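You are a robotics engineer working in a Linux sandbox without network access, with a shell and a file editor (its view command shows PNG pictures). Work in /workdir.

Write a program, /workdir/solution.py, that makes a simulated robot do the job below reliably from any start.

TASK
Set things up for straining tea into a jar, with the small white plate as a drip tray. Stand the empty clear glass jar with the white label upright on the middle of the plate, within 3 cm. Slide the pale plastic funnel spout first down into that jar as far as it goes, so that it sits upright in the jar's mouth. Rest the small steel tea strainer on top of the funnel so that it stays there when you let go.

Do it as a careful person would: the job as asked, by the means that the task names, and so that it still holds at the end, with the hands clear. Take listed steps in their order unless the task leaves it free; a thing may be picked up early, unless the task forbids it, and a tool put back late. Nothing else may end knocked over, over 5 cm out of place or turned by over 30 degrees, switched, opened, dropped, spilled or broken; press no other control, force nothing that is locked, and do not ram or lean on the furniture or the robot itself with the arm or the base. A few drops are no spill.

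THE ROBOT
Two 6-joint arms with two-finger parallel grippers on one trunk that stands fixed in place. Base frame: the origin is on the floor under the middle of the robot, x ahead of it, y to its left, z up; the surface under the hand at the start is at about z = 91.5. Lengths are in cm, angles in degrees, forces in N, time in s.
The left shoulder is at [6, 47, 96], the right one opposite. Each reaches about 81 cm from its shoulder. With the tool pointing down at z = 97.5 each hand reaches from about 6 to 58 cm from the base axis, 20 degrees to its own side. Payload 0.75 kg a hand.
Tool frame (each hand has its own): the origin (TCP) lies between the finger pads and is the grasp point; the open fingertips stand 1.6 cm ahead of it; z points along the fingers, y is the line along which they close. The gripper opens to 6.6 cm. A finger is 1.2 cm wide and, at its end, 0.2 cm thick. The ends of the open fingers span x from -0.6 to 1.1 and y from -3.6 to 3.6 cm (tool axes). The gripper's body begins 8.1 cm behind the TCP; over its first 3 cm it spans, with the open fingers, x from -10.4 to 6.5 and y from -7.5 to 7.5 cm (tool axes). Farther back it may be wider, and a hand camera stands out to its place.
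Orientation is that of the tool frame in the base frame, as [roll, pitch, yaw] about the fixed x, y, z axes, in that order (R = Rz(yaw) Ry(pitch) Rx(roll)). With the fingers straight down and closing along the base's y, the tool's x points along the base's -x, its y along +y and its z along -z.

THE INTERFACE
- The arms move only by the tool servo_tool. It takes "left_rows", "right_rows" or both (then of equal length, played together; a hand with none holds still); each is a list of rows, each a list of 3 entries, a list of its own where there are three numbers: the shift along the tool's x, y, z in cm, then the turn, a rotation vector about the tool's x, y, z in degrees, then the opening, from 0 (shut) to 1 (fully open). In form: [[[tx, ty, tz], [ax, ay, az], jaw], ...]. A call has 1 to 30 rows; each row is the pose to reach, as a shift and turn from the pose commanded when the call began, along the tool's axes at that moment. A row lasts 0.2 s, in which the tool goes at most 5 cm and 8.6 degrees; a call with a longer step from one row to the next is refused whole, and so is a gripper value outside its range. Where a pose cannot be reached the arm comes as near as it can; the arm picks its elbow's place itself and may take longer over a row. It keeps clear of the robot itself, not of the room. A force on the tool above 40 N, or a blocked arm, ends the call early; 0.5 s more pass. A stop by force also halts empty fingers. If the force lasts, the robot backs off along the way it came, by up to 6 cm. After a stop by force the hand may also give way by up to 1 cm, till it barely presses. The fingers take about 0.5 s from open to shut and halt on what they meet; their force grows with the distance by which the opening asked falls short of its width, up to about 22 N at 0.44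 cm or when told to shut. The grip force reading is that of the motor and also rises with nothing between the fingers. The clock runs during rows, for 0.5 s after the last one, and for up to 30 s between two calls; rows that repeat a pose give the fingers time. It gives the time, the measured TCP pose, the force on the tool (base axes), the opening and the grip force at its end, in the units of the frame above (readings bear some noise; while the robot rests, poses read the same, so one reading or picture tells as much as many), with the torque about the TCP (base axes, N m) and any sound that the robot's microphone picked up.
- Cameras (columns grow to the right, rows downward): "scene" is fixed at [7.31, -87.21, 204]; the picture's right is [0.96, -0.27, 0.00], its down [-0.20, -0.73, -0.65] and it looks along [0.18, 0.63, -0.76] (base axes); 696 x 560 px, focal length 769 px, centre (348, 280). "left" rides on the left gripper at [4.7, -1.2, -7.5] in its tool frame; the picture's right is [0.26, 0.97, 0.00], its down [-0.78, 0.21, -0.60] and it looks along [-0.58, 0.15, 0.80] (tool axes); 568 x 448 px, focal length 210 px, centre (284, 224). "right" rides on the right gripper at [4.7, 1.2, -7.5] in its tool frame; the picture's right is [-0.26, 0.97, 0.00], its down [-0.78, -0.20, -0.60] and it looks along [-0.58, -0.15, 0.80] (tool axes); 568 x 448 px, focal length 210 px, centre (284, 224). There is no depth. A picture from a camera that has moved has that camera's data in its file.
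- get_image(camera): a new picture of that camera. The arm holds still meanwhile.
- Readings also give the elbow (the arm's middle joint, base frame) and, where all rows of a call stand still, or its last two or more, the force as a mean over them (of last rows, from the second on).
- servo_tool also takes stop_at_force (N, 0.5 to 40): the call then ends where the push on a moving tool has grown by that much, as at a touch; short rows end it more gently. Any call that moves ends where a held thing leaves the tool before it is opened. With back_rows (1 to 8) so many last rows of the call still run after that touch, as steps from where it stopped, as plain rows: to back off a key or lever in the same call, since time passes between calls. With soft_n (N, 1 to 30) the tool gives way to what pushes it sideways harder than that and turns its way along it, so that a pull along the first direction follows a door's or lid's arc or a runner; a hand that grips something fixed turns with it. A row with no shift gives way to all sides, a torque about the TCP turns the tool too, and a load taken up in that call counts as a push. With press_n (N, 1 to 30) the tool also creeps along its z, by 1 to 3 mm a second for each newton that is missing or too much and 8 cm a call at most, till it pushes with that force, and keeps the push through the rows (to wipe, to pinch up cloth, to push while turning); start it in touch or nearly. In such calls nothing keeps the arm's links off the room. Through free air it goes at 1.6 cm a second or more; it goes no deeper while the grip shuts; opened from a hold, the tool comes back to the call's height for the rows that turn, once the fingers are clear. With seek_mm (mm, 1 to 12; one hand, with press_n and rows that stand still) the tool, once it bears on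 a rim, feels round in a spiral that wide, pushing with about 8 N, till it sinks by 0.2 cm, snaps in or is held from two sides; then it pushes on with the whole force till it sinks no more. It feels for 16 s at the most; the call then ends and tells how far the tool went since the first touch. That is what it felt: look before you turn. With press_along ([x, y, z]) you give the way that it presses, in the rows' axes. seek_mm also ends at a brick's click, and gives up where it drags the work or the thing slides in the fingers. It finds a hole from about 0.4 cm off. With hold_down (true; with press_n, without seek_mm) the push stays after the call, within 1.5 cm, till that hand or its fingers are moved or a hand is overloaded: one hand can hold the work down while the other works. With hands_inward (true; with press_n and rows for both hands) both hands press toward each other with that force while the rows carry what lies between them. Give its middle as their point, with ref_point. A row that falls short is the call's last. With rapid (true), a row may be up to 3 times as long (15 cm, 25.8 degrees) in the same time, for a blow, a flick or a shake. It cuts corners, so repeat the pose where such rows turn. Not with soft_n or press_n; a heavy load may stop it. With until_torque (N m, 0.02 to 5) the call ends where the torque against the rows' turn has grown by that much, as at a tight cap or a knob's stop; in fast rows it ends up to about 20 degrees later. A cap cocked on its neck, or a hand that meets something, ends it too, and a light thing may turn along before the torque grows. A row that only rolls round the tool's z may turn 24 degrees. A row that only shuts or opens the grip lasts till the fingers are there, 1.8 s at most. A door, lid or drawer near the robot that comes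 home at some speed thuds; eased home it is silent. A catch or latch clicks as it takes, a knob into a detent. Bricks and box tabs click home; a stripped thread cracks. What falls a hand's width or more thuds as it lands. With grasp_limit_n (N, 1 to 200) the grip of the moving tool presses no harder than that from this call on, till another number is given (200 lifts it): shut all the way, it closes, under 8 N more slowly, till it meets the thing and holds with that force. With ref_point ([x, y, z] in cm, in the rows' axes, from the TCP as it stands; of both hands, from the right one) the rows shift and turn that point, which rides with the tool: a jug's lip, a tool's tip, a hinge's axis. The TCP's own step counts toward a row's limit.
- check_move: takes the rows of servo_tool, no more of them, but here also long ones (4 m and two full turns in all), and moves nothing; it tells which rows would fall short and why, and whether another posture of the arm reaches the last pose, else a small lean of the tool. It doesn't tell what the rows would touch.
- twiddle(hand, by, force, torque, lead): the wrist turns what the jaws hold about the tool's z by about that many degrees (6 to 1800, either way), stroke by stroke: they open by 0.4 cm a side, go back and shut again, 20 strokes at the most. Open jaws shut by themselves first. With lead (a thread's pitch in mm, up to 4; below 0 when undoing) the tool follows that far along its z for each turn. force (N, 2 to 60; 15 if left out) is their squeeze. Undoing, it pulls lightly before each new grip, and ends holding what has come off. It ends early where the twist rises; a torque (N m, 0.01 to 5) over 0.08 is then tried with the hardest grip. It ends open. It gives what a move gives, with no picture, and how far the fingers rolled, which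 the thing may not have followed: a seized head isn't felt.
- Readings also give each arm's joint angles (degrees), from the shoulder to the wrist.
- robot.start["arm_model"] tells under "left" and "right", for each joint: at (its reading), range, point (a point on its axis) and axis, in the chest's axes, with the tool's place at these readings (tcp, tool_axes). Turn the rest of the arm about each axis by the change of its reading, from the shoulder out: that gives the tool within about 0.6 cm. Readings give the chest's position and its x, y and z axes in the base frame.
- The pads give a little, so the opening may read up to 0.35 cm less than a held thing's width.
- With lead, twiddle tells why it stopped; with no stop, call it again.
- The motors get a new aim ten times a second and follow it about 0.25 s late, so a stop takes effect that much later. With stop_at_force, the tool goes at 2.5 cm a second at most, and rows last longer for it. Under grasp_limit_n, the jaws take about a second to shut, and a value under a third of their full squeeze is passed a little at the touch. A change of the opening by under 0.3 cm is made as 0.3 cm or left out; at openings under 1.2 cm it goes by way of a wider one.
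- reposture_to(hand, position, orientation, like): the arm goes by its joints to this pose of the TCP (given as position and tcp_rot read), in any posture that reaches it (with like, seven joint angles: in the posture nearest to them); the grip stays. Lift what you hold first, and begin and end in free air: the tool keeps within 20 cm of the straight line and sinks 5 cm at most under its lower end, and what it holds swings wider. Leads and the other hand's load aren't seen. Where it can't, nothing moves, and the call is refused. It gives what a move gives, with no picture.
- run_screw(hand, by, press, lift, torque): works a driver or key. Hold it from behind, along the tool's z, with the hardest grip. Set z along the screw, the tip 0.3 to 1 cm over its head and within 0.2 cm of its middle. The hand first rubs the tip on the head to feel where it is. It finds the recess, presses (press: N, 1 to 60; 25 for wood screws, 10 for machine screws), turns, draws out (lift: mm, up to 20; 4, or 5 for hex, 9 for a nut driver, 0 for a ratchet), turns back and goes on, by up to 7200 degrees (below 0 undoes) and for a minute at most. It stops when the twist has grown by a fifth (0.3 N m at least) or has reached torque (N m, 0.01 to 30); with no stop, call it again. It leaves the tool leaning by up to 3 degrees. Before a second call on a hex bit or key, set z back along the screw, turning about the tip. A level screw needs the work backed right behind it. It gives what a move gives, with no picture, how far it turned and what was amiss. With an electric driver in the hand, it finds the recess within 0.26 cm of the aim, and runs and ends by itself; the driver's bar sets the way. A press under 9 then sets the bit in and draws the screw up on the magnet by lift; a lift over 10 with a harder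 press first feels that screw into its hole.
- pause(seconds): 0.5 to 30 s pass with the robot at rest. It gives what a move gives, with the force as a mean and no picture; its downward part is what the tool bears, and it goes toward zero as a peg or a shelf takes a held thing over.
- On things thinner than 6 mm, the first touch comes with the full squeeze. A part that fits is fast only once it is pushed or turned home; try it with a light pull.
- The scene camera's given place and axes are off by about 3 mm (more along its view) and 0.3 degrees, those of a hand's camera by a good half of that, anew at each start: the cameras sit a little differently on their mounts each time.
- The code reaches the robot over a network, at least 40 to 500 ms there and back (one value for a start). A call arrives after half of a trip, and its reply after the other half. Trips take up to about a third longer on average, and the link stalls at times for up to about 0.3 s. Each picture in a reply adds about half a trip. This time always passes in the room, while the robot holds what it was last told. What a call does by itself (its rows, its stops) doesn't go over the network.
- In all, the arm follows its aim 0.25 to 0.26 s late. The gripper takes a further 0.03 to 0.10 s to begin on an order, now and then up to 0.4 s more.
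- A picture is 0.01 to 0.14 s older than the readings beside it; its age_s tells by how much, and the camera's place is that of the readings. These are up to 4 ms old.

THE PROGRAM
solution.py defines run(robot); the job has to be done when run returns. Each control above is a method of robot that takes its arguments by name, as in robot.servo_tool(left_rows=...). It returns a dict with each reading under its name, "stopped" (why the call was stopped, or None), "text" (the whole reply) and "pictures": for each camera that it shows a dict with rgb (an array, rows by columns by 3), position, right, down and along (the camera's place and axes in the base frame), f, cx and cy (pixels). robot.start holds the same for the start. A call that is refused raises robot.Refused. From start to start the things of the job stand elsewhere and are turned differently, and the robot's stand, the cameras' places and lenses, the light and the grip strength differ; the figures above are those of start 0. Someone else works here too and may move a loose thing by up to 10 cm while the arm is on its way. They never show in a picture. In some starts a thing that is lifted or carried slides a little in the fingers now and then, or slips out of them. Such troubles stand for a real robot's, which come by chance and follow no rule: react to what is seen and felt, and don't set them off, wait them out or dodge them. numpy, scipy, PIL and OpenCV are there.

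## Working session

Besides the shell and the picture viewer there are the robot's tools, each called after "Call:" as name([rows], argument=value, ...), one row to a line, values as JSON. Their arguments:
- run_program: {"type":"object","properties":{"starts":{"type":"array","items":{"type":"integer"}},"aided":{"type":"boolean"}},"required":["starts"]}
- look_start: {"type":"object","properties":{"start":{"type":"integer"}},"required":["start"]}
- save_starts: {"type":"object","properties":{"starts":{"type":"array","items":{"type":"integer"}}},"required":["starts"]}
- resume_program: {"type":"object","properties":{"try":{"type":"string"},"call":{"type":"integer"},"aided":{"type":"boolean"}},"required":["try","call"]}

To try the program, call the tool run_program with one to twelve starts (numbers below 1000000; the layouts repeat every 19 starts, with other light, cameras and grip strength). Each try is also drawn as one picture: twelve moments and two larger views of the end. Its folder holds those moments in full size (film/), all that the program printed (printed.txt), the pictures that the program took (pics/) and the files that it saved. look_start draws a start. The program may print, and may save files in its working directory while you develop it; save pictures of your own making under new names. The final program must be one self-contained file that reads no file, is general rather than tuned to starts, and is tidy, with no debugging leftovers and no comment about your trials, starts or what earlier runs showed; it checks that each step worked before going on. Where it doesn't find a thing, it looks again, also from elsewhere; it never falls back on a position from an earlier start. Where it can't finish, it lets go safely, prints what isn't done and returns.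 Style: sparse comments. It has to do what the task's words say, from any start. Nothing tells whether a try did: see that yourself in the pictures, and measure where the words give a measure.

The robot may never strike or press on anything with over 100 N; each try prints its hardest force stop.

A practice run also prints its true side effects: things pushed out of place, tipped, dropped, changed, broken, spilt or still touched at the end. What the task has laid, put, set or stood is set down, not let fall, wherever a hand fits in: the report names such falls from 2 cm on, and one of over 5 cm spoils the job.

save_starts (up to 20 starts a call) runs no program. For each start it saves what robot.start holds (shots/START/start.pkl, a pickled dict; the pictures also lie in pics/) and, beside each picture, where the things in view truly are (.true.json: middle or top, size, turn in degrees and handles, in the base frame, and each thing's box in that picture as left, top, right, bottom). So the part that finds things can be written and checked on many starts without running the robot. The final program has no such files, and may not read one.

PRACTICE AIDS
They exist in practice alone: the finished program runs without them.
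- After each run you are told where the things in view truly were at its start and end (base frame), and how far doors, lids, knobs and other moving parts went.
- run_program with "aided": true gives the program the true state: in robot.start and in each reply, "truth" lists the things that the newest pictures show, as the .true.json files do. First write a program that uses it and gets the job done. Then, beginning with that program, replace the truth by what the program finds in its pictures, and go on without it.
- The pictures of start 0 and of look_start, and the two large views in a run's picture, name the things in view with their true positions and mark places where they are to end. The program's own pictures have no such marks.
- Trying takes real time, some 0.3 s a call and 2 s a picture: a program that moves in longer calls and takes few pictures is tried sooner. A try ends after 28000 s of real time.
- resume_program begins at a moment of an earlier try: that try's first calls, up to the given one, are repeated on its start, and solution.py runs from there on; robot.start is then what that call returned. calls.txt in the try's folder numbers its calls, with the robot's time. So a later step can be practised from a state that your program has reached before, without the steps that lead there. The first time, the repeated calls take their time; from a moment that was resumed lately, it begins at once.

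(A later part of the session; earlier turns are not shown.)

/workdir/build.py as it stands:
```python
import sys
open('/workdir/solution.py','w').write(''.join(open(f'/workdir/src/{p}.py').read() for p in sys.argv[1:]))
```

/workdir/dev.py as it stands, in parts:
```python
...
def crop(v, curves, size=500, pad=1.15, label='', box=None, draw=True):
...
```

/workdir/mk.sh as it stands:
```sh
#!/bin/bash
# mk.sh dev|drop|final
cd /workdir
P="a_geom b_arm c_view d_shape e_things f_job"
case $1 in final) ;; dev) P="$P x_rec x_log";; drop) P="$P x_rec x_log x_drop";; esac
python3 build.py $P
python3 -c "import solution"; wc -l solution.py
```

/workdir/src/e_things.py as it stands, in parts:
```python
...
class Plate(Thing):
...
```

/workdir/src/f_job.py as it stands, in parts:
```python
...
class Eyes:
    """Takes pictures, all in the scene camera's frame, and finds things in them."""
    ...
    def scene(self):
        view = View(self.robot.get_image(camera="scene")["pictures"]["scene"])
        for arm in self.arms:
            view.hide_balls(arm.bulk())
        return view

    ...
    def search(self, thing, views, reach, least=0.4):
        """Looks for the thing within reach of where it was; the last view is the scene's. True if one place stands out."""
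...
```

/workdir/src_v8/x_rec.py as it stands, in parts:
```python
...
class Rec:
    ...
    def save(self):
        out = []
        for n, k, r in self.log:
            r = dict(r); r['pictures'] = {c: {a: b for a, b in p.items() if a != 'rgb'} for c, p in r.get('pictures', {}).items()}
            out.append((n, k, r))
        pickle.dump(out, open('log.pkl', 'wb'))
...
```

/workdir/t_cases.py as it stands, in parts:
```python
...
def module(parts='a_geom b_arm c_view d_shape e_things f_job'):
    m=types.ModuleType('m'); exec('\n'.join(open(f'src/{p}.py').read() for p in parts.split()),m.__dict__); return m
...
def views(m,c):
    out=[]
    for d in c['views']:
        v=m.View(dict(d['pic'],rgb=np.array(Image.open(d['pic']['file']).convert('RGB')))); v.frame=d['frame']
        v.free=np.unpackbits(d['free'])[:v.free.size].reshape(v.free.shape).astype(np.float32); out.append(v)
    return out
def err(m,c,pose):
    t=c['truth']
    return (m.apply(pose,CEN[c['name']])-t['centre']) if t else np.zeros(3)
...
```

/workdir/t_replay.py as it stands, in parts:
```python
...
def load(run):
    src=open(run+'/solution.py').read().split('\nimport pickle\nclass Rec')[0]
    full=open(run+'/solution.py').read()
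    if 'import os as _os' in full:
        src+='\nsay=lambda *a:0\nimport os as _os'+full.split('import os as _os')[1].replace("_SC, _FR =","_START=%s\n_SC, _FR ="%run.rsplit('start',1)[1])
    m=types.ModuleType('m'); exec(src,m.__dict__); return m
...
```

```bash
cd /workdir && cat > t_s6.py <<'E'
from t_cases import *
import time
m=module(); K={'jar':m.Jar,'funnel':m.Funnel,'strainer':m.Strainer}
for f in sys.argv[1:]:
    f=f.split('/')[-1][:-4]
    first=sorted(p for p in glob.glob(f'runs/{f}/pics/*scene.png') if '/000' not in p)[0]
    for c in [c for c in pickle.load(open(f'scases/{f}.pkl','rb')) if c['lost']][:6]:
        e=m.Eyes.__new__(m.Eyes); e.first=np.array(Image.open(first).convert('RGB')); e.plate=m.Plate(); e.plate.pose=c['plate']
        th=K[c['name']](); th.pose,th.lost,th.home=c['pose'],c['lost'],c['home']; t=time.time()
        ok=e.search(th,views(m,c),c['reach'],c['least'])
        print(f,c['call'],c['name'],c['reach'],'old',c['ok'],round(np.linalg.norm(err(m,c,c['out'])),1),'new',ok,round(np.linalg.norm(err(m,c,th.pose)),1),round(th.askew),c['truth']['tilt'],f'{time.time()-t:.0f}s',flush=True)
E
sleep 100; ls scases
```

```text
032_start2302.pkl
032_start2705.pkl
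032_start3507.pkl
032_start4308.pkl
051_start2404.pkl
051_start2501.pkl
051_start2518.pkl
051_start2609.pkl
052_start2632.pkl
052_start42.pkl
```

```bash
cd /workdir; ls scases/*.pkl | xargs -P2 -n1 python3 t_s6.py 2>&1 | sort -s -k1,1
```

```text
032_start2302 46 jar 16 old True 0.2 new True 0.2 16 17 5s
032_start2705 48 jar 16 old True 1.1 new True 1.1 0 0 4s
032_start3507 80 funnel 16 old True 0.9 new True 0.9 77 76 6s
032_start3507 133 funnel 16 old True 0.8 new True 0.8 76 76 5s
032_start3507 167 funnel 16 old True 0.8 new True 0.8 77 77 5s
032_start3507 217 funnel 16 old True 0.8 new True 0.8 78 78 5s
032_start4308 45 jar 16 old True 0.3 new True 0.3 3 0 3s
032_start4308 110 strainer 16 old True 0.5 new True 0.5 5 3 3s
051_start2404 30 jar 16 old True 1.3 new True 1.3 2 0 3s
051_start2404 67 jar 16 old True 1.1 new True 1.1 4 4 3s
051_start2501 43 jar 16 old False 16.3 new True 0.3 90 90 3s
051_start2501 58 jar 99 old False 16.3 new True 0.2 90 90 8s
051_start2501 73 jar 99 old True 0.3 new True 0.3 89 90 7s
051_start2501 92 jar 16 old True 0.4 new True 0.4 89 90 3s
051_start2501 111 jar 16 old True 0.4 new True 0.4 88 90 2s
051_start2501 214 strainer 16 old False 120.9 new False 120.9 1 166 3s
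051_start2518 49 jar 16 old True 0.8 new True 0.8 13 13 4s
051_start2518 67 jar 16 old True 0.8 new True 0.8 13 13 3s
051_start2518 161 strainer 16 old True 1.2 new True 1.2 8 3 3s
051_start2518 195 strainer 16 old True 1.3 new True 1.2 14 10 3s
051_start2609 48 jar 16 old True 1.0 new True 1.0 89 90 3s
052_start135 118 strainer 16 old True 0.3 new True 0.3 2 3 3s
052_start2632 51 jar 16 old False 12.0 new False 12.0 8 90 3s
052_start2632 66 jar 99 old True 23.3 new True 0.5 92 90 6s
052_start2632 87 jar 99 old True 25.9 new True 25.9 118 90 6s
052_start4110 128 strainer 16 old True 0.5 new True 0.5 3 3 3s
052_start42 43 jar 16 old True 0.3 new True 0.3 3 0 3s
```

```bash
cd /workdir && ./mk.sh drop && awk 'length>130 && FNR<1262{print FNR": "length": "$0}' solution.py
```

```text
1387 solution.py
```

Call:
run_program(starts=[2632,2501,2651,3405], aided=true)

```text
start 2632: the program ran to its end; ended at 340 s after 147 calls; force stops 0; side effects: none; picture: runs/053_start2632/film.png
truly, at the start (base frame, cm): glass jar middle [48.2, 8.0, 96.7], turned -99.0 degrees; side plate middle [41.0, -10.0, 92.0], turned -90.0 degrees; funnel middle [46.0, -28.0, 99.0], turned -90.0 degrees; glass jar top [48.2, 8.0, 91.4], turned -99.0 degrees; tea strainer middle [33.3, 15.5, 93.4], turned -83.0 degrees; tumbler middle [46.0, -28.0, 95.6], turned -90.0 degrees; salt lid middle [62.8, -21.2, 104.8], turned -142.0 degrees; salt canister middle [62.8, -21.2, 98.1], turned -142.0 degrees; blender plug middle [56.2, -4.3, 92.7], turned -58.0 degrees; teapot lid middle [57.8, 61.6, 92.5], turned -80.0 degrees; scouring sponge middle [53.0, 21.0, 92.4]; tomato middle [62.0, 25.8, 95.5], turned 160.0 degrees; icing sugar tub middle [69.5, -19.7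, 97.4], turned -120.0 degrees
truly, at the end (base frame, cm): glass jar middle [41.0, -8.2, 97.3], turned -100.0 degrees; side plate middle [41.0, -10.0, 92.0], turned -90.0 degrees; funnel middle [41.2, -8.2, 99.6], turned -95.0 degrees; glass jar top [41.0, -8.2, 92.0], turned -100.0 degrees; tea strainer middle [38.8, -4.7, 106.5], turned -59.0 degrees; front right ring knob middle [31.4, -62.4, 81.2], turned to 0.0 degrees (shut 0.0, open 180.0); front left ring knob middle [31.4, -55.2, 81.2], turned to 0.0 degrees (shut 0.0, open 180.0); rear left ring knob middle [31.4, -69.6, 81.2], turned to 0.0 degrees (shut 0.0, open 180.0); rear right ring knob middle [31.4, -76.8, 81.2], turned to 0.0 degrees (shut 0.0, open 180.0); oven heat knob middle [31.4, -84.0, 81.2], turned to 0.0 degrees (shut 0.0, open 220.0); teapot lid middle [57.8, 61.6, 92.5], turned -80.0 degrees; oven lamp knob middle [31.4, -91.2, 81.2], turned to 0.0 degrees (shut 0.0, open 60.0)
truly, parts that move: front right ring knob turns from 0 (shut) to 180 (open) degrees: 0 at the start, 0 to 0 on the way, 0 at the end; front left ring knob turns from 0 (shut) to 180 (open) degrees: 0 at the start, 0 to 0 on the way, 0 at the end; rear left ring knob turns from 0 (shut) to 180 (open) degrees: 0 at the start, 0 to 0 on the way, 0 at the end; rear right ring knob turns from 0 (shut) to 180 (open) degrees: 0 at the start, 0 to 0 on the way, 0 at the end; oven heat knob turns from 0 (shut) to 220 (open) degrees: 0 at the start, 0 to 0 on the way, 0 at the end; oven lamp knob turns from 0 (shut) to 60 (open) degrees: 0 at the start, 0 to 0 on the way, 0 at the end; utensil drawer slides from 0 (shut) to 370 (open) mm: 0 at the start, 0 to 0 on the way, 0 at the end; blender button slides from 0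 (shut) to 2 (open) mm: -0 at the start, -0 to -0 on the way, -0 at the end
Trying again: the jar is not where it was.
Trying again: the jar slipped.
tilts [0, 0, 3, 13]

start 2501: the program ran to its end; ended at 325 s after 152 calls; force stops 0; side effects: none; picture: runs/053_start2501/film.png
truly, at the start (base frame, cm): glass jar middle [40.4, 19.7, 96.7], turned 175.0 degrees; side plate middle [36.0, 0.0, 92.0], turned -90.0 degrees; funnel middle [41.0, -18.0, 99.0], turned -90.0 degrees; glass jar top [40.4, 19.7, 91.4], turned 175.0 degrees; tea strainer middle [31.0, 22.0, 93.4], turned -90.0 degrees; blender plug middle [51.2, 5.7, 92.7], turned -58.0 degrees; tumbler middle [41.0, -18.0, 95.6], turned -90.0 degrees; scouring sponge middle [48.0, 31.0, 92.4]; tomato middle [55.4, 27.4, 95.4], turned 110.0 degrees; tomato middle [65.7, 14.0, 112.0], turned 61.0 degrees; cooling rack middle [62.8, -64.7, 95.7], turned -90.0 degrees; tomato middle [66.0, 20.2, 112.2], turned 9.0 degrees; apricot middle [54.3, 31.6, 94.9], turned -90.0 degrees; lime middle [59.6, 21.2, 96.0], turned -89.0 degrees; rye loaf middle [65.0, -64.6, 103.0]; enamel pan middle [63.1, -56.7, 94.9], turned 88.0 degrees
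truly, at the end (base frame, cm): glass jar middle [36.1, 0.1, 97.3], turned 177.0 degrees; side plate middle [36.0, 0.0, 92.0], turned -90.0 degrees; funnel middle [35.9, 0.6, 99.6], turned -88.0 degrees; glass jar top [36.1, 0.1, 92.0], turned 177.0 degrees; tea strainer middle [34.7, 4.0, 106.9], turned -69.0 degrees; rear left ring knob middle [26.4, -59.6, 81.2], turned to 0.0 degrees (shut 0.0, open 180.0); rear right ring knob middle [26.4, -66.8, 81.2], turned to 0.0 degrees (shut 0.0, open 180.0); front right ring knob middle [26.4, -52.4, 81.2], turned to 0.0 degrees (shut 0.0, open 180.0); oven heat knob middle [26.4, -74.0, 81.2], turned to 0.0 degrees (shut 0.0, open 220.0); front left ring knob middle [26.4, -45.2, 81.2], turned to 0.0 degrees (shut 0.0, open 180.0); oven lamp knob middle [26.4, -81.2, 81.2], turned to 0.0 degrees (shut 0.0, open 60.0)
truly, parts that move: cutlery drawer slides from 0 (shut) to 370 (open) mm: 0 at the start, 0 to 0 on the way, 0 at the end; front left ring knob turns from 0 (shut) to 180 (open) degrees: 0 at the start, 0 to 0 on the way, 0 at the end; front right ring knob turns from 0 (shut) to 180 (open) degrees: 0 at the start, 0 to 0 on the way, 0 at the end; utensil drawer slides from 0 (shut) to 370 (open) mm: 0 at the start, 0 to 0 on the way, 0 at the end; blender button slides from 0 (shut) to 2 (open) mm: -0 at the start, -0 to -0 on the way, -0 at the end; rear left ring knob turns from 0 (shut) to 180 (open) degrees: 0 at the start, 0 to 0 on the way, 0 at the end; rear right ring knob turns from 0 (shut) to 180 (open) degrees: 0 at the start, 0 to 0 on the way, 0 at the end; oven heat knob turns from 0 (shut) to 220 (open) degrees: 0 at the start, 0 to 0 on the way, 0 at the end
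Trying again: the jar slipped.
tilts [0, 0, 5, 19]

start 2651: the program ran to its end; ended at 473 s after 203 calls; force stops 0; side effects: none; picture: runs/053_start2651/film.png
truly, at the start (base frame, cm): glass jar middle [48.2, 8.0, 96.7], turned -99.0 degrees; side plate middle [41.0, -10.0, 92.0], turned -90.0 degrees; funnel middle [46.0, -28.0, 99.0], turned -90.0 degrees; glass jar top [48.2, 8.0, 91.4], turned -99.0 degrees; tea strainer middle [33.3, 15.5, 93.4], turned -83.0 degrees; tumbler middle [46.0, -28.0, 95.6], turned -90.0 degrees; salt lid middle [62.8, -21.2, 104.8], turned -142.0 degrees; salt canister middle [62.8, -21.2, 98.1], turned -142.0 degrees; teapot lid middle [57.8, 61.6, 92.5], turned -80.0 degrees; scouring sponge middle [53.0, 21.0, 92.4]; icing sugar tub middle [69.5, -19.7, 97.4], turned -120.0 degrees; tomato middle [62.0, 25.7, 95.5], turned 160.0 degrees
truly, at the end (base frame, cm): glass jar middle [40.8, -10.7, 97.3], turned -89.0 degrees; side plate middle [41.0, -10.2, 92.0], turned -91.0 degrees; funnel middle [40.8, -10.5, 99.6], turned -92.0 degrees; tea strainer middle [38.4, -7.3, 106.6], turned -61.0 degrees; front right ring knob middle [31.4, -62.4, 81.2], turned to 0.0 degrees (shut 0.0, open 180.0); front left ring knob middle [31.4, -55.2, 81.2], turned to 0.0 degrees (shut 0.0, open 180.0); rear left ring knob middle [31.4, -69.6, 81.2], turned to 0.0 degrees (shut 0.0, open 180.0); rear right ring knob middle [31.4, -76.8, 81.2], turned to 0.0 degrees (shut 0.0, open 180.0); oven heat knob middle [31.4, -84.0, 81.2], turned to 0.0 degrees (shut 0.0, open 220.0); teapot lid middle [57.8, 61.6, 92.5], turned -80.0 degrees; oven lamp knob middle [31.4, -91.2, 81.2], turned to 0.0 degrees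 (shut 0.0, open 60.0)
truly, parts that move: front right ring knob turns from 0 (shut) to 180 (open) degrees: 0 at the start, 0 to 0 on the way, 0 at the end; front left ring knob turns from 0 (shut) to 180 (open) degrees: 0 at the start, 0 to 0 on the way, 0 at the end; rear left ring knob turns from 0 (shut) to 180 (open) degrees: 0 at the start, 0 to 0 on the way, 0 at the end; rear right ring knob turns from 0 (shut) to 180 (open) degrees: 0 at the start, 0 to 0 on the way, 0 at the end; oven heat knob turns from 0 (shut) to 220 (open) degrees: 0 at the start, 0 to 0 on the way, 0 at the end; oven lamp knob turns from 0 (shut) to 60 (open) degrees: 0 at the start, 0 to 0 on the way, 0 at the end; utensil drawer slides from 0 (shut) to 370 (open) mm: 0 at the start, 0 to 0 on the way, 0 at the end; blender button slides from 0 (shut) to 2 (open) mm: -0 at the start, -0 to -0 on the way, -0 at the end
Trying again: the jar slipped.
Trying again: the strainer is not where it was.
tilts [0, 0, 2, 14]

start 3405: the program ran to its end; ended at 420 s after 161 calls; force stops 0; side effects: none; picture: runs/053_start3405/film.png
truly, at the start (base frame, cm): glass jar middle [41.7, 23.8, 96.7], turned 91.0 degrees; side plate middle [32.9, 4.9, 92.0], turned -178.0 degrees; funnel middle [41.0, -13.0, 99.0], turned -90.0 degrees; glass jar top [41.7, 23.8, 91.4], turned 91.0 degrees; tea strainer middle [29.5, 26.4, 93.4], turned 72.0 degrees; front right ring knob middle [26.4, -47.4, 81.2], turned to 0.0 degrees (shut 0.0, open 180.0); front left ring knob middle [26.4, -40.2, 81.2], turned to 0.0 degrees (shut 0.0, open 180.0); rear left ring knob middle [26.4, -54.6, 81.2], turned to 0.0 degrees (shut 0.0, open 180.0); blender plug middle [51.2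, 10.7, 92.7], turned -58.0 degrees; scouring sponge middle [48.0, 36.0, 92.4]; rear right ring knob middle [26.4, -61.8, 81.2], turned to 0.0 degrees (shut 0.0, open 180.0); tomato middle [55.4, 32.4, 95.4], turned 110.0 degrees; tomato middle [65.7, 19.0, 112.0], turned 61.0 degrees; cooling rack middle [62.8, -59.7, 95.7], turned -90.0 degrees; tomato middle [66.0, 25.2, 112.2], turned 9.0 degrees; apricot middle [54.3, 36.6, 94.9], turned -90.0 degrees
truly, at the end (base frame, cm): glass jar middle [32.7, 4.9, 97.3], turned 92.0 degrees; side plate middle [32.9, 4.9, 92.0], turned -178.0 degrees; funnel middle [32.6, 4.8, 99.6], turned -97.0 degrees; glass jar top [32.7, 4.9, 92.0], turned 92.0 degrees; tea strainer middle [28.7, 5.4, 106.5], turned -10.0 degrees; rear right ring knob middle [26.4, -61.8, 81.2], turned to 0.0 degrees (shut 0.0, open 180.0); rear left ring knob middle [26.4, -54.6, 81.2], turned to 0.0 degrees (shut 0.0, open 180.0); oven heat knob middle [26.4, -69.0, 81.2], turned to 0.0 degrees (shut 0.0, open 220.0); front right ring knob middle [26.4, -47.4, 81.2], turned to 0.0 degrees (shut 0.0, open 180.0); oven lamp knob middle [26.4, -76.2, 81.2], turned to 0.0 degrees (shut 0.0, open 60.0); front left ring knob middle [26.4, -40.2, 81.2], turned to 0.0 degrees (shut 0.0, open 180.0); scouring sponge middle [48.0, 36.0, 92.4]; cutlery drawer middle [46.1, 50.2, 77.5], slid to 0.0 (shut 0.0, open 37.0)
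truly, parts that move: front right ring knob turns from 0 (shut) to 180 (open) degrees: 0 at the start, 0 to 0 on the way, 0 at the end; front left ring knob turns from 0 (shut) to 180 (open) degrees: 0 at the start, 0 to 0 on the way, 0 at the end; rear left ring knob turns from 0 (shut) to 180 (open) degrees: 0 at the start, 0 to 0 on the way, 0 at the end; rear right ring knob turns from 0 (shut) to 180 (open) degrees: 0 at the start, 0 to 0 on the way, 0 at the end; oven heat knob turns from 0 (shut) to 220 (open) degrees: 0 at the start, 0 to 0 on the way, 0 at the end; cutlery drawer slides from 0 (shut) to 370 (open) mm: 0 at the start, 0 to 0 on the way, 0 at the end; oven lamp knob turns from 0 (shut) to 60 (open) degrees: 0 at the start, 0 to 0 on the way, 0 at the end; utensil drawer slides from 0 (shut) to 370 (open) mm: 0 at the start, 0 to 0 on the way, 0 at the end
Trying again: the funnel slipped.
tilts [0, 0, 1, 14]
```

```bash
cd /workdir; grep -n "MISHAP\|GRIP\|DROP\|PLAN" runs/053_start2632/log.txt | head -12; n=$(grep -n "DROP" runs/053_start2632/log.txt | head -1 | cut -d: -f1); sed -n "$((n-2)),$((n+20))p" runs/053_start2632/log.txt | cut -c1-200;  grep -n "MISHAP\|GRIP\|DROP\|PLAN" runs/053_start2651/log.txt | head -12; grep -A12 DROP runs/053_start2651/log.txt | cut -c1-200
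```

```text
25:PLAN jar left [-3.4   0.22 11.05] z [-0.17 -0.74 -0.65] 4.5 0s
29:!! MISHAP in confirm the jar is not where it was
38:PLAN jar right [ 3.4  -0.22 11.05] z [ 0.28  0.71 -0.64] 4.5 0s
50:GRIP 45 right 0 0.71 32.8
58:DROP jar 6 [ 44.51  -9.32 107.02]
60:!! MISHAP in move the jar slipped
61:GRIP 57 right 0.42 2.8 0.0
74:PLAN funnel right [-4.28 -1.56 -0.45] z [ 0.25  0.29 -0.92] 5.5 0s
85:GRIP 80 right 0 0.56 33.3
106:GRIP 100 right 0.5 3.25 0.1
119:PLAN strainer left [-8.   0.   0.6] z [ 0.09 -0.75 -0.65] 4.8 0s
130:GRIP 119 left 0 1.69 33.2
  pic 52 left 14 [-0.12 -2.45  1.58 -0.16 -1.08 -0.03]
  in_hand True 0.38 [0.14 0.24] [0.3, 0.37, 0.29] jar [42.54  0.36 93.06] yaw -11 up [-3.  1.] ask 3 | d [ 0.49  0.04 -0.35] yaw -101.0 tilt 3
DROP jar 6 [ 44.51  -9.32 107.02]
go 56 right t136.4 n1 [ 44.38  -9.48 107.28] err [0.02 1.9  0.23] slack 8.1 F [ 3.  2. -5.] o 0.0  
!! MISHAP in move the jar slipped
GRIP 57 right 0.42 2.8 0.0
go 58 right t139.8 n1 [ 43.77  -9.83 112.77] err [0.31 0.12 0.32] slack 9.4 F [ 1. -1. -7.] o 2.8  
go 59 right t144.3 n1 [ 36.22  -9.6  115.  ] err [-0.44  0.12  0.65] slack 1.6 F [-12. -19. -17.] o 6.59  
  pic 60 right 171 [-0.87 -0.77 -1.21  0.16 -0.3  -0.16]
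go 61 right t148.4 n1 [ 40.07 -13.01 114.14] err [ 0.19 -0.09 -0.21] slack 2.1 F [-10.  -8.  -8.] o 6.59  
  pic 62 right 128 [-1.27 -0.11 -0.9   0.41 -0.52 -0.17]
  search True [1.4, 1.39, 1.38, 1.35, 1.34, 1.34] [0.46 0.48 0.46] jar [41.31 -8.23 91.62] yaw -9 up [ 0. -0.] ask 0 | d [ 0.31 -0.06  0.02] yaw -100.0 tilt 0 4s
go 64 right t157.4 n1 [ 39.81 -27.67 123.45] err [-0.06 -0.13  0.14] slack 2.7 F [ -4.  -3. -12.] o 6.59  
  pic 65 right 119 [-0.88 -0.67 -1.45  0.07 -0.15 -0.12]
  search False [0.71, 0.68, 0.68, 0.67, 0.67, 0.65] [ 0.81 -0.09] funnel [ 46.35 -28.09 105.89] yaw -0 up [ 0. -0.] ask 1 | d [ 0.29 -0.04  0.09] yaw -90.0 tilt 0 3s
go 67 right t164.4 n1 [ 42.13 -33.28 123.2 ] err [-0.04 -0.2  -0.11] slack 2.9 F [-14.  -3. -18.] o 6.59  
  pic 68 right 105 [-1.22  0.59 -1.21  0.35 -0.31  0.04]
  search True [1.69, 1.68, 1.67, 1.67, 0.7, 0.7] [0.45 0.45 0.79] funnel [ 46.21 -28.12 106.06] yaw -0 up [ 0. -1.] ask 1 | d [ 0.18 -0.04  0.26] yaw -90.0 tilt 0 3s
PLAN funnel right [-4.28 -1.56 -0.45] z [ 0.25  0.29 -0.92] 5.5 0s
go 70 right t173.2 n1 [ 39.3  -31.83 113.75] err [-0.1  -0.19 -0.24] slack 10.9 F [12.  5.  8.] o 6.59  
  pic 71 right 80 [-1.62  0.8  -0.75  0.6  -0.41  0.18]
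  search True [0.98, 0.98, 0.97, 0.97, 0.02, 0.01] [0.61 0.36] funnel [ 46.53 -27.99 105.93] yaw -0 up [1. 0.] ask 1 | d [0.38 0.01 0.13] yaw -90.0 tilt 0 3s
  follow True 0.69 [0.69] funnel [ 46.6  -28.07 106.13] yaw -0 up [1. 0.] ask 1 | d [ 0.45 -0.07  0.33] yaw -90.0 tilt 0
25:PLAN jar left [-3.4   0.22 11.05] z [-0.18 -0.73 -0.66] 4.4 0s
44:GRIP 42 left 0 0.53 33.1
51:DROP jar 6 [ 43.2    3.82 106.98]
53:!! MISHAP in move the jar slipped
54:GRIP 53 left 0.42 2.8 0.1
64:PLAN jar right [ 3.4  -0.22 11.05] z [ 0.25  0.73 -0.64] 4.5 0s
77:GRIP 76 right 0 0.53 33.4
99:GRIP 102 right 0.42 2.8 0.0
110:PLAN funnel right [-4.55 -0.   -0.45] z [ 0.36  0.17 -0.92] 5.5 1s
121:GRIP 120 right 0 0.34 32.6
142:GRIP 140 right 0.5 3.33 0.1
155:PLAN strainer left [-8.   0.   0.6] z [ 0.13 -0.73 -0.67] 4.7 0s
DROP jar 6 [ 43.2    3.82 106.98]
go 52 left t119.2 n7 [ 43.11   3.8  107.32] err [ 0.9   2.3  -0.71] slack 3.6 F [ 6. -4. -4.] o 0.0  
!! MISHAP in move the jar slipped
GRIP 53 left 0.42 2.8 0.1
go 54 left t123.1 n1 [ 44.05   4.68 113.71] err [-0.21  0.28  1.26] slack 1.3 F [-13.   8.  -6.] o 2.8  
go 55 left t125.6 n1 [ 44.36  10.74 112.67] err [ 0.18 -0.28 -0.55] slack 1.2 F [ 0.  0. -8.] o 6.61  
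  pic 56 left 77 [-0.35 -2.06  1.31 -0.21  0.29  0.33]
go 57 left t129.7 n1 [ 38.16   6.3  113.63] err [-0.33  0.02  0.41] slack 2.1 F [-11.  18. -13.] o 6.61  
  pic 58 left 105 [-1.43 -2.37  0.17 -0.65 -0.3   0.53]
  search True [1.13, 1.1, 1.09, 1.07, 0.51, 0.51] [0.36 0.41 0.35] jar [45.42  4.21 91.19] yaw -15 up [ 0. -1.] ask 1 | d [0.34 0.62 0.19] yaw -106.0 tilt 0 5s
go 60 left t139.3 n1 [ 43.69  12.02 113.98] err [-0.    0.06  0.17] slack 1.6 F [-16.  11. -12.] o 6.61  
  pic 61 left 83 [-0.21 -2.22  1.3  -0.25  0.27  0.37]
  search True [0.75, 0.75, 0.67, -0.06, -0.08, -0.18] [0.39 0.37] jar [45.79  4.02 91.15] yaw -4 up [-3.  0.] ask 3 | d [0.43 0.53 0.15] yaw -106.0 tilt 0 2s
```

```bash
cd /workdir && ./mk.sh final && cp solution.py final_v6.py && rm -rf src_v9 && cp -r src src_v9 && python3 -m pyflakes solution.py 2>&1 | head; grep -n "open(\|pickle\|truth\|say(" solution.py | head
```

```text
1262 solution.py
python3.13: No module named pyflakes
```

Call:
run_program(starts=[149,150,151,152,153,154,155])

```text
start 149: the program ran to its end; ended at 329 s after 144 calls; force stops 0; side effects: none; picture: runs/054_start149/film.png
truly, at the start (base frame, cm): glass jar middle [41.4, 21.4, 96.7], turned 15.0 degrees; side plate middle [36.0, 5.0, 92.0], turned -90.0 degrees; funnel middle [41.0, -13.0, 99.0], turned -90.0 degrees; glass jar top [41.4, 21.4, 91.4], turned 15.0 degrees; tea strainer middle [29.2, 28.3, 93.4], turned 100.0 degrees; blender plug middle [51.2, 10.7, 92.7], turned -58.0 degrees; scouring sponge middle [48.0, 36.0, 92.4]; tomato middle [65.7, 19.0, 112.0], turned 61.0 degrees; tomato middle [55.4, 32.4, 95.4], turned 110.0 degrees; tomato middle [66.0, 25.2, 112.2], turned 9.0 degrees; lime middle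 [59.6, 26.2, 96.0], turned -89.0 degrees; cooling rack middle [62.8, -59.7, 95.7], turned -90.0 degrees; apricot middle [54.3, 36.6, 94.9], turned -90.0 degrees; rye loaf middle [65.0, -59.6, 103.0]; salt lid middle [57.8, -6.2, 104.8], turned -142.0 degrees; enamel pan middle [63.1, -51.7, 94.9], turned 88.0 degrees
truly, at the end (base frame, cm): glass jar middle [35.8, 5.0, 97.3], turned 20.0 degrees; side plate middle [36.0, 5.0, 92.0], turned -90.0 degrees; funnel middle [35.5, 5.1, 99.6], turned -82.0 degrees; glass jar top [35.8, 5.0, 92.0], turned 20.0 degrees; tea strainer middle [32.0, 5.6, 106.8], turned -10.0 degrees; rear right ring knob middle [26.4, -61.8, 81.2], turned to 0.0 degrees (shut 0.0, open 180.0); rear left ring knob middle [26.4, -54.6, 81.2], turned to 0.0 degrees (shut 0.0, open 180.0); oven heat knob middle [26.4, -69.0, 81.2], turned to 0.0 degrees (shut 0.0, open 220.0); front right ring knob middle [26.4, -47.4, 81.2], turned to 0.0 degrees (shut 0.0, open 180.0); oven lamp knob middle [26.4, -76.2, 81.2], turned to 0.0 degrees (shut 0.0, open 60.0); front left ring knob middle [26.4, -40.2, 81.2], turned to 0.0 degrees (shut 0.0, open 180.0); teapot lid middle [52.8, 76.6, 92.5], turned -80.0 degrees; scouring sponge middle [48.0, 36.0, 92.4]; cutlery drawer middle [46.1, 50.2, 77.5], slid to 0.0 (shut 0.0, open 37.0)
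truly, parts that move: cutlery drawer slides from 0 (shut) to 370 (open) mm: 0 at the start, 0 to 0 on the way, 0 at the end; front left ring knob turns from 0 (shut) to 180 (open) degrees: 0 at the start, 0 to 0 on the way, 0 at the end; front right ring knob turns from 0 (shut) to 180 (open) degrees: 0 at the start, 0 to 0 on the way, 0 at the end; utensil drawer slides from 0 (shut) to 370 (open) mm: 0 at the start, 0 to 0 on the way, 0 at the end; blender button slides from 0 (shut) to 2 (open) mm: -0 at the start, -0 to -0 on the way, -0 at the end; rear right ring knob turns from 0 (shut) to 180 (open) degrees: 0 at the start, 0 to 0 on the way, 0 at the end; rear left ring knob turns from 0 (shut) to 180 (open) degrees: 0 at the start, 0 to 0 on the way, 0 at the end; oven heat knob turns from 0 (shut) to 220 (open) degrees: 0 at the start, 0 to 0 on the way, 0 at the end
Trying again: the jar is not where it was.

start 150: the program ran to its end; ended at 309 s after 130 calls; force stops 0; side effects: none; picture: runs/054_start150/film.png
truly, at the start (base frame, cm): glass jar middle [52.0, 17.1, 96.7], turned -96.0 degrees; side plate middle [46.0, 0.0, 92.0], turned -90.0 degrees; funnel middle [51.0, -18.0, 99.0], turned -90.0 degrees; glass jar top [52.0, 17.1, 91.4], turned -96.0 degrees; tea strainer middle [40.3, 27.4, 93.4], turned -99.0 degrees; front left ring knob middle [36.4, -45.2, 81.2], turned to 0.0 degrees (shut 0.0, open 180.0); front right ring knob middle [36.4, -52.4, 81.2], turned to 0.0 degrees (shut 0.0, open 180.0); rear left ring knob middle [36.4, -59.6, 81.2], turned to 0.0 degrees (shut 0.0, open 180.0); rear right ring knob middle [36.4, -66.8, 81.2], turned to 0.0 degrees (shut 0.0, open 180.0); tumbler middle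 [51.0, -18.0, 95.6], turned -90.0 degrees; oven heat knob middle [36.4, -74.0, 81.2], turned to 0.0 degrees (shut 0.0, open 220.0); blender plug middle [61.2, 5.7, 92.7], turned -58.0 degrees
truly, at the end (base frame, cm): glass jar middle [46.0, 0.0, 97.3], turned -117.0 degrees; side plate middle [46.0, 0.0, 92.0], turned -90.0 degrees; funnel middle [46.2, 0.0, 99.6], turned -81.0 degrees; glass jar top [46.0, 0.0, 92.0], turned -117.0 degrees; tea strainer middle [43.7, 3.5, 106.4], turned -58.0 degrees; rear left ring knob middle [36.4, -59.6, 81.2], turned to 0.0 degrees (shut 0.0, open 180.0); rear right ring knob middle [36.4, -66.8, 81.2], turned to 0.0 degrees (shut 0.0, open 180.0); front right ring knob middle [36.4, -52.4, 81.2], turned to 0.0 degrees (shut 0.0, open 180.0); oven heat knob middle [36.4, -74.0, 81.2], turned to 0.0 degrees (shut 0.0, open 220.0); front left ring knob middle [36.4, -45.2, 81.2], turned to 0.0 degrees (shut 0.0, open 180.0); oven lamp knob middle [36.4, -81.2, 81.2], turned to 0.0 degrees (shut 0.0, open 60.0)
truly, parts that move: front left ring knob turns from 0 (shut) to 180 (open) degrees: 0 at the start, 0 to 0 on the way, 0 at the end; front right ring knob turns from 0 (shut) to 180 (open) degrees: 0 at the start, 0 to 0 on the way, 0 at the end; rear left ring knob turns from 0 (shut) to 180 (open) degrees: 0 at the start, 0 to 0 on the way, 0 at the end; rear right ring knob turns from 0 (shut) to 180 (open) degrees: 0 at the start, 0 to 0 on the way, 0 at the end; oven heat knob turns from 0 (shut) to 220 (open) degrees: 0 at the start, 0 to 0 on the way, 0 at the end; oven lamp knob turns from 0 (shut) to 60 (open) degrees: 0 at the start, 0 to 0 on the way, 0 at the end; utensil drawer slides from 0 (shut)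 to 370 (open) mm: 0 at the start, 0 to 0 on the way, 0 at the end; blender button slides from 0 (shut) to 2 (open) mm: -0 at the start, -0 to -0 on the way, -0 at the end

start 151: the program ran to its end; ended at 353 s after 139 calls; force stops 0; side effects: none; picture: runs/054_start151/film.png
truly, at the start (base frame, cm): glass jar middle [50.3, 11.1, 96.7], turned 84.0 degrees; side plate middle [46.0, -5.0, 92.0], turned -90.0 degrees; funnel middle [51.0, -23.0, 99.0], turned -90.0 degrees; glass jar top [50.3, 11.1, 91.4], turned 84.0 degrees; tea strainer middle [41.0, 17.0, 93.4], turned -90.0 degrees; tumbler middle [51.0, -23.0, 95.6], turned -90.0 degrees; scouring sponge middle [58.0, 26.0, 92.4]; salt lid middle [67.8, -16.2, 104.8], turned -142.0 degrees
truly, at the end (base frame, cm): glass jar middle [46.0, -5.2, 97.3], turned 93.0 degrees; side plate middle [46.0, -5.0, 92.0], turned -90.0 degrees; funnel middle [45.9, -5.2, 99.6], turned -75.0 degrees; glass jar top [46.0, -5.2, 92.0], turned 93.0 degrees; tea strainer middle [43.7, -1.5, 106.5], turned -61.0 degrees; front right ring knob middle [36.4, -57.4, 81.2], turned to 0.0 degrees (shut 0.0, open 180.0); rear left ring knob middle [36.4, -64.6, 81.2], turned to 0.0 degrees (shut 0.0, open 180.0); front left ring knob middle [36.4, -50.2, 81.2], turned to 0.0 degrees (shut 0.0, open 180.0); rear right ring knob middle [36.4, -71.8, 81.2], turned to 0.0 degrees (shut 0.0, open 180.0); oven heat knob middle [36.4, -79.0, 81.2], turned to 0.0 degrees (shut 0.0, open 220.0); oven lamp knob middle [36.4, -86.2, 81.2], turned to 0.0 degrees (shut 0.0, open 60.0)
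truly, parts that move: front right ring knob turns from 0 (shut) to 180 (open) degrees: 0 at the start, 0 to 0 on the way, 0 at the end; rear left ring knob turns from 0 (shut) to 180 (open) degrees: 0 at the start, 0 to 0 on the way, 0 at the end; front left ring knob turns from 0 (shut) to 180 (open) degrees: 0 at the start, 0 to 0 on the way, 0 at the end; rear right ring knob turns from 0 (shut) to 180 (open) degrees: 0 at the start, 0 to 0 on the way, 0 at the end; oven heat knob turns from 0 (shut) to 220 (open) degrees: 0 at the start, 0 to 0 on the way, 0 at the end; oven lamp knob turns from 0 (shut) to 60 (open) degrees: 0 at the start, 0 to 0 on the way, 0 at the end; utensil drawer slides from 0 (shut) to 370 (open) mm: 0 at the start, 0 to 0 on the way, 0 at the end; blender button slides from 0 (shut) to 2 (open) mm: -0 at the start, -0 to -0 on the way, -0 at the end

start 152: the program ran to its end; ended at 350 s after 135 calls; force stops 0; side effects: none; picture: runs/054_start152/film.png
truly, at the start (base frame, cm): glass jar middle [42.1, 18.6, 96.7], turned -9.0 degrees; side plate middle [36.0, 0.0, 92.0], turned -90.0 degrees; funnel middle [41.0, -18.0, 99.0], turned -90.0 degrees; glass jar top [42.1, 18.6, 91.4], turned -9.0 degrees; tea strainer middle [29.4, 23.7, 93.4], turned 95.0 degrees; blender plug middle [51.2, 5.7, 92.7], turned -58.0 degrees; tumbler middle [41.0, -18.0, 95.6], turned -90.0 degrees; scouring sponge middle [48.0, 31.0, 92.4]; cooling rack middle [62.8, -64.7, 95.7], turned -90.0 degrees; tomato middle [55.4, 27.4, 95.4], turned 110.0 degrees; rye loaf middle [65.0, -64.6, 103.0]; tomato middle [65.7, 14.0, 112.0], turned 61.0 degrees; apricot middle [54.3, 31.6, 94.9], turned -90.0 degrees; tomato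 middle [66.0, 20.2, 112.2], turned 9.0 degrees; lime middle [59.6, 21.2, 96.0], turned -89.0 degrees; enamel pan middle [63.1, -56.7, 94.9], turned 88.0 degrees
truly, at the end (base frame, cm): glass jar middle [35.8, -0.2, 97.3], turned -5.0 degrees; side plate middle [36.0, 0.0, 92.0], turned -90.0 degrees; funnel middle [35.8, -0.2, 99.6], turned -91.0 degrees; glass jar top [35.8, -0.2, 92.0], turned -5.0 degrees; tea strainer middle [32.6, 2.2, 106.5], turned -41.0 degrees; rear left ring knob middle [26.4, -59.6, 81.2], turned to 0.0 degrees (shut 0.0, open 180.0); front right ring knob middle [26.4, -52.4, 81.2], turned to 0.0 degrees (shut 0.0, open 180.0); rear right ring knob middle [26.4, -66.8, 81.2], turned to 0.0 degrees (shut 0.0, open 180.0); front left ring knob middle [26.4, -45.2, 81.2], turned to 0.0 degrees (shut 0.0, open 180.0); oven heat knob middle [26.4, -74.0, 81.2], turned to 0.0 degrees (shut 0.0, open 220.0); oven lamp knob middle [26.4, -81.2, 81.2], turned to 0.0 degrees (shut 0.0, open 60.0); teapot lid middle [52.8, 71.6, 92.5], turned -80.0 degrees; cutlery drawer middle [46.1, 45.2, 77.5], slid to 0.0 (shut 0.0, open 37.0); scouring sponge middle [48.0, 31.0, 92.4]
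truly, parts that move: cutlery drawer slides from 0 (shut) to 370 (open) mm: 0 at the start, 0 to 0 on the way, 0 at the end; front left ring knob turns from 0 (shut) to 180 (open) degrees: 0 at the start, 0 to 0 on the way, 0 at the end; front right ring knob turns from 0 (shut) to 180 (open) degrees: 0 at the start, 0 to 0 on the way, 0 at the end; rear left ring knob turns from 0 (shut) to 180 (open) degrees: 0 at the start, 0 to 0 on the way, 0 at the end; utensil drawer slides from 0 (shut) to 370 (open) mm: 0 at the start, 0 to 0 on the way, 0 at the end; blender button slides from 0 (shut) to 2 (open) mm: -0 at the start, -0 to -0 on the way, -0 at the end; rear right ring knob turns from 0 (shut) to 180 (open) degrees: 0 at the start, 0 to 0 on the way, 0 at the end; oven heat knob turns from 0 (shut) to 220 (open) degrees: 0 at the start, 0 to 0 on the way, 0 at the end

start 153: the program ran to its end; ended at 299 s after 132 calls; force stops 0; side effects: none; picture: runs/054_start153/film.png
truly, at the start (base frame, cm): glass jar middle [47.8, 22.6, 96.7], turned 62.0 degrees; side plate middle [41.0, 5.0, 92.0], turned -90.0 degrees; funnel middle [46.0, -13.0, 99.0], turned -90.0 degrees; glass jar top [47.8, 22.6, 91.4], turned 62.0 degrees; tea strainer middle [35.0, 31.3, 93.4], turned -83.0 degrees; front right ring knob middle [31.4, -47.4, 81.2], turned to 0.0 degrees (shut 0.0, open 180.0); front left ring knob middle [31.4, -40.2, 81.2], turned to 0.0 degrees (shut 0.0, open 180.0); rear left ring knob middle [31.4, -54.6, 81.2], turned to 0.0 degrees (shut 0.0, open 180.0); rear right ring knob middle [31.4, -61.8, 81.2], turned to 0.0 degrees (shut 0.0, open 180.0); scouring sponge middle [53.0, 36.0, 92.4]; blender plug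 middle [56.2, 10.7, 92.7], turned -58.0 degrees; oven heat knob middle [31.4, -69.0, 81.2], turned to 0.0 degrees (shut 0.0, open 220.0); tomato middle [60.4, 32.4, 95.4], turned 110.0 degrees; apricot middle [59.3, 36.6, 94.9], turned -90.0 degrees; cooling rack middle [67.8, -59.7, 95.7], turned -90.0 degrees; lime middle [64.6, 26.2, 96.0], turned -89.0 degrees
truly, at the end (base frame, cm): glass jar middle [40.9, 4.8, 97.3], turned 73.0 degrees; side plate middle [41.0, 5.0, 92.0], turned -90.0 degrees; funnel middle [40.7, 5.1, 99.6], turned -107.0 degrees; glass jar top [40.9, 4.8, 92.0], turned 73.0 degrees; tea strainer middle [39.5, 8.5, 106.8], turned -70.0 degrees; rear right ring knob middle [31.4, -61.8, 81.2], turned to 0.0 degrees (shut 0.0, open 180.0); rear left ring knob middle [31.4, -54.6, 81.2], turned to 0.0 degrees (shut 0.0, open 180.0); oven heat knob middle [31.4, -69.0, 81.2], turned to 0.0 degrees (shut 0.0, open 220.0); front right ring knob middle [31.4, -47.4, 81.2], turned to 0.0 degrees (shut 0.0, open 180.0); oven lamp knob middle [31.4, -76.2, 81.2], turned to 0.0 degrees (shut 0.0, open 60.0); front left ring knob middle [31.4, -40.2, 81.2], turned to 0.0 degrees (shut 0.0, open 180.0)
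truly, parts that move: front right ring knob turns from 0 (shut) to 180 (open) degrees: 0 at the start, 0 to 0 on the way, 0 at the end; front left ring knob turns from 0 (shut) to 180 (open) degrees: 0 at the start, 0 to 0 on the way, 0 at the end; rear left ring knob turns from 0 (shut) to 180 (open) degrees: 0 at the start, 0 to 0 on the way, 0 at the end; rear right ring knob turns from 0 (shut) to 180 (open) degrees: 0 at the start, 0 to 0 on the way, 0 at the end; oven heat knob turns from 0 (shut) to 220 (open) degrees: 0 at the start, 0 to 0 on the way, 0 at the end; oven lamp knob turns from 0 (shut) to 60 (open) degrees: 0 at the start, 0 to 0 on the way, 0 at the end; utensil drawer slides from 0 (shut) to 370 (open) mm: 0 at the start, 0 to 0 on the way, 0 at the end; blender button slides from 0 (shut) to 2 (open) mm: -0 at the start, -0 to -0 on the way, -0 at the end

start 154: the program ran to its end; ended at 311 s after 125 calls; force stops 0; side effects: none; picture: runs/054_start154/film.png
truly, at the start (base frame, cm): glass jar middle [43.1, 17.3, 96.7], turned 12.0 degrees; side plate middle [36.0, 0.0, 92.0], turned -90.0 degrees; funnel middle [41.0, -18.0, 99.0], turned -90.0 degrees; glass jar top [43.1, 17.3, 91.4], turned 12.0 degrees; tea strainer middle [29.7, 27.5, 93.4], turned -92.0 degrees; blender plug middle [51.2, 5.7, 92.7], turned -58.0 degrees; tumbler middle [41.0, -18.0, 95.6], turned -90.0 degrees; scouring sponge middle [48.0, 31.0, 92.4]; tomato middle [65.7, 14.0, 112.0], turned 61.0 degrees; tomato middle [55.4, 27.4, 95.4], turned 110.0 degrees; cooling rack middle [62.8, -64.7, 95.7], turned -90.0 degrees; tomato middle [66.0, 20.2, 112.2], turned 9.0 degrees; lime middle [59.6, 21.2, 96.0], turned -89.0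 degrees; rye loaf middle [65.0, -64.6, 103.0]; apricot middle [54.3, 31.6, 94.9], turned -90.0 degrees; enamel pan middle [63.1, -56.7, 94.9], turned 88.0 degrees
truly, at the end (base frame, cm): glass jar middle [35.9, 0.0, 97.3], turned 10.0 degrees; side plate middle [36.0, 0.0, 92.0], turned -90.0 degrees; funnel middle [35.8, 0.2, 99.6], turned -73.0 degrees; glass jar top [35.9, 0.0, 92.0], turned 10.0 degrees; tea strainer middle [33.4, 3.1, 106.7], turned -50.0 degrees; rear left ring knob middle [26.4, -59.6, 81.2], turned to 0.0 degrees (shut 0.0, open 180.0); rear right ring knob middle [26.4, -66.8, 81.2], turned to 0.0 degrees (shut 0.0, open 180.0); front right ring knob middle [26.4, -52.4, 81.2], turned to 0.0 degrees (shut 0.0, open 180.0); oven heat knob middle [26.4, -74.0, 81.2], turned to 0.0 degrees (shut 0.0, open 220.0); front left ring knob middle [26.4, -45.2, 81.2], turned to 0.0 degrees (shut 0.0, open 180.0); oven lamp knob middle [26.4, -81.2, 81.2], turned to 0.0 degrees (shut 0.0, open 60.0); teapot lid middle [52.8, 71.6, 92.5], turned -80.0 degrees
truly, parts that move: front left ring knob turns from 0 (shut) to 180 (open) degrees: 0 at the start, 0 to 0 on the way, 0 at the end; front right ring knob turns from 0 (shut) to 180 (open) degrees: 0 at the start, 0 to 0 on the way, 0 at the end; utensil drawer slides from 0 (shut) to 370 (open) mm: 0 at the start, 0 to 0 on the way, 0 at the end; blender button slides from 0 (shut) to 2 (open) mm: -0 at the start, -0 to -0 on the way, -0 at the end; cutlery drawer slides from 0 (shut) to 370 (open) mm: 0 at the start, 0 to 0 on the way, 0 at the end; rear left ring knob turns from 0 (shut) to 180 (open) degrees: 0 at the start, 0 to 0 on the way, 0 at the end; rear right ring knob turns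 from 0 (shut) to 180 (open) degrees: 0 at the start, 0 to 0 on the way, 0 at the end; oven heat knob turns from 0 (shut) to 220 (open) degrees: 0 at the start, 0 to 0 on the way, 0 at the end

start 155: the program ran to its end; ended at 320 s after 130 calls; force stops 0; side effects: none; picture: runs/054_start155/film.png
truly, at the start (base frame, cm): glass jar middle [47.9, 24.2, 96.7], turned -84.0 degrees; side plate middle [41.0, 5.0, 92.0], turned -90.0 degrees; funnel middle [46.0, -13.0, 99.0], turned -90.0 degrees; glass jar top [47.9, 24.2, 91.4], turned -84.0 degrees; tea strainer middle [36.8, 26.1, 93.4], turned 92.0 degrees; front right ring knob middle [31.4, -47.4, 81.2], turned to 0.0 degrees (shut 0.0, open 180.0); front left ring knob middle [31.4, -40.2, 81.2], turned to 0.0 degrees (shut 0.0, open 180.0); rear left ring knob middle [31.4, -54.6, 81.2], turned to 0.0 degrees (shut 0.0, open 180.0); rear right ring knob middle [31.4, -61.8, 81.2], turned to 0.0 degrees (shut 0.0, open 180.0); scouring sponge middle [53.0, 36.0, 92.4]; blender plug middle [56.2, 10.7, 92.7], turned -58.0 degrees; oven heat knob middle [31.4, -69.0, 81.2], turned to 0.0 degrees (shut 0.0, open 220.0); tomato middle [60.4, 32.4, 95.4], turned 110.0 degrees; apricot middle [59.3, 36.6, 94.9], turned -90.0 degrees; cooling rack middle [67.8, -59.7, 95.7], turned -90.0 degrees; tomato middle [70.7, 19.0, 112.0], turned 61.0 degrees
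truly, at the end (base frame, cm): glass jar middle [41.0, 4.9, 97.3], turned -81.0 degrees; side plate middle [41.0, 5.0, 92.0], turned -90.0 degrees; funnel middle [41.1, 4.9, 99.6], turned -92.0 degrees; glass jar top [41.0, 4.9, 92.0], turned -81.0 degrees; tea strainer middle [37.2, 6.4, 106.4], turned -20.0 degrees; rear right ring knob middle [31.4, -61.8, 81.2], turned to 0.0 degrees (shut 0.0, open 180.0); rear left ring knob middle [31.4, -54.6, 81.2], turned to 0.0 degrees (shut 0.0, open 180.0); oven heat knob middle [31.4, -69.0, 81.2], turned to 0.0 degrees (shut 0.0, open 220.0); front right ring knob middle [31.4, -47.4, 81.2], turned to 0.0 degrees (shut 0.0, open 180.0); oven lamp knob middle [31.4, -76.2, 81.2], turned to 0.0 degrees (shut 0.0, open 60.0); front left ring knob middle [31.4, -40.2, 81.2], turned to 0.0 degrees (shut 0.0, open 180.0)
truly, parts that move: front right ring knob turns from 0 (shut) to 180 (open) degrees: 0 at the start, 0 to 0 on the way, 0 at the end; front left ring knob turns from 0 (shut) to 180 (open) degrees: 0 at the start, 0 to 0 on the way, 0 at the end; rear left ring knob turns from 0 (shut) to 180 (open) degrees: 0 at the start, 0 to 0 on the way, 0 at the end; rear right ring knob turns from 0 (shut) to 180 (open) degrees: 0 at the start, 0 to 0 on the way, 0 at the end; oven heat knob turns from 0 (shut) to 220 (open) degrees: 0 at the start, 0 to 0 on the way, 0 at the end; oven lamp knob turns from 0 (shut) to 60 (open) degrees: 0 at the start, 0 to 0 on the way, 0 at the end; utensil drawer slides from 0 (shut) to 370 (open) mm: 0 at the start, 0 to 0 on the way, 0 at the end; blender button slides from 0 (shut) to 2 (open) mm: -0 at the start, -0 to -0 on the way, -0 at the end
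```

```bash
cd /workdir; ls runs/054_start149/film | tail -5; python3 - <<'E'
from PIL import Image
ims=[Image.open(f'runs/054_start{s}/film.png').crop((70,600,570,1000)) for s in range(149,156)]
W=Image.new('RGB',(2000,800))
for i,im in enumerate(ims): W.paste(im,(500*(i%4),400*(i//4)))
W.save('pics/m.png')
E
```

```text
07_194s.png
08_241s.png
09_266s.png
10_312s.png
11_329s.png
```

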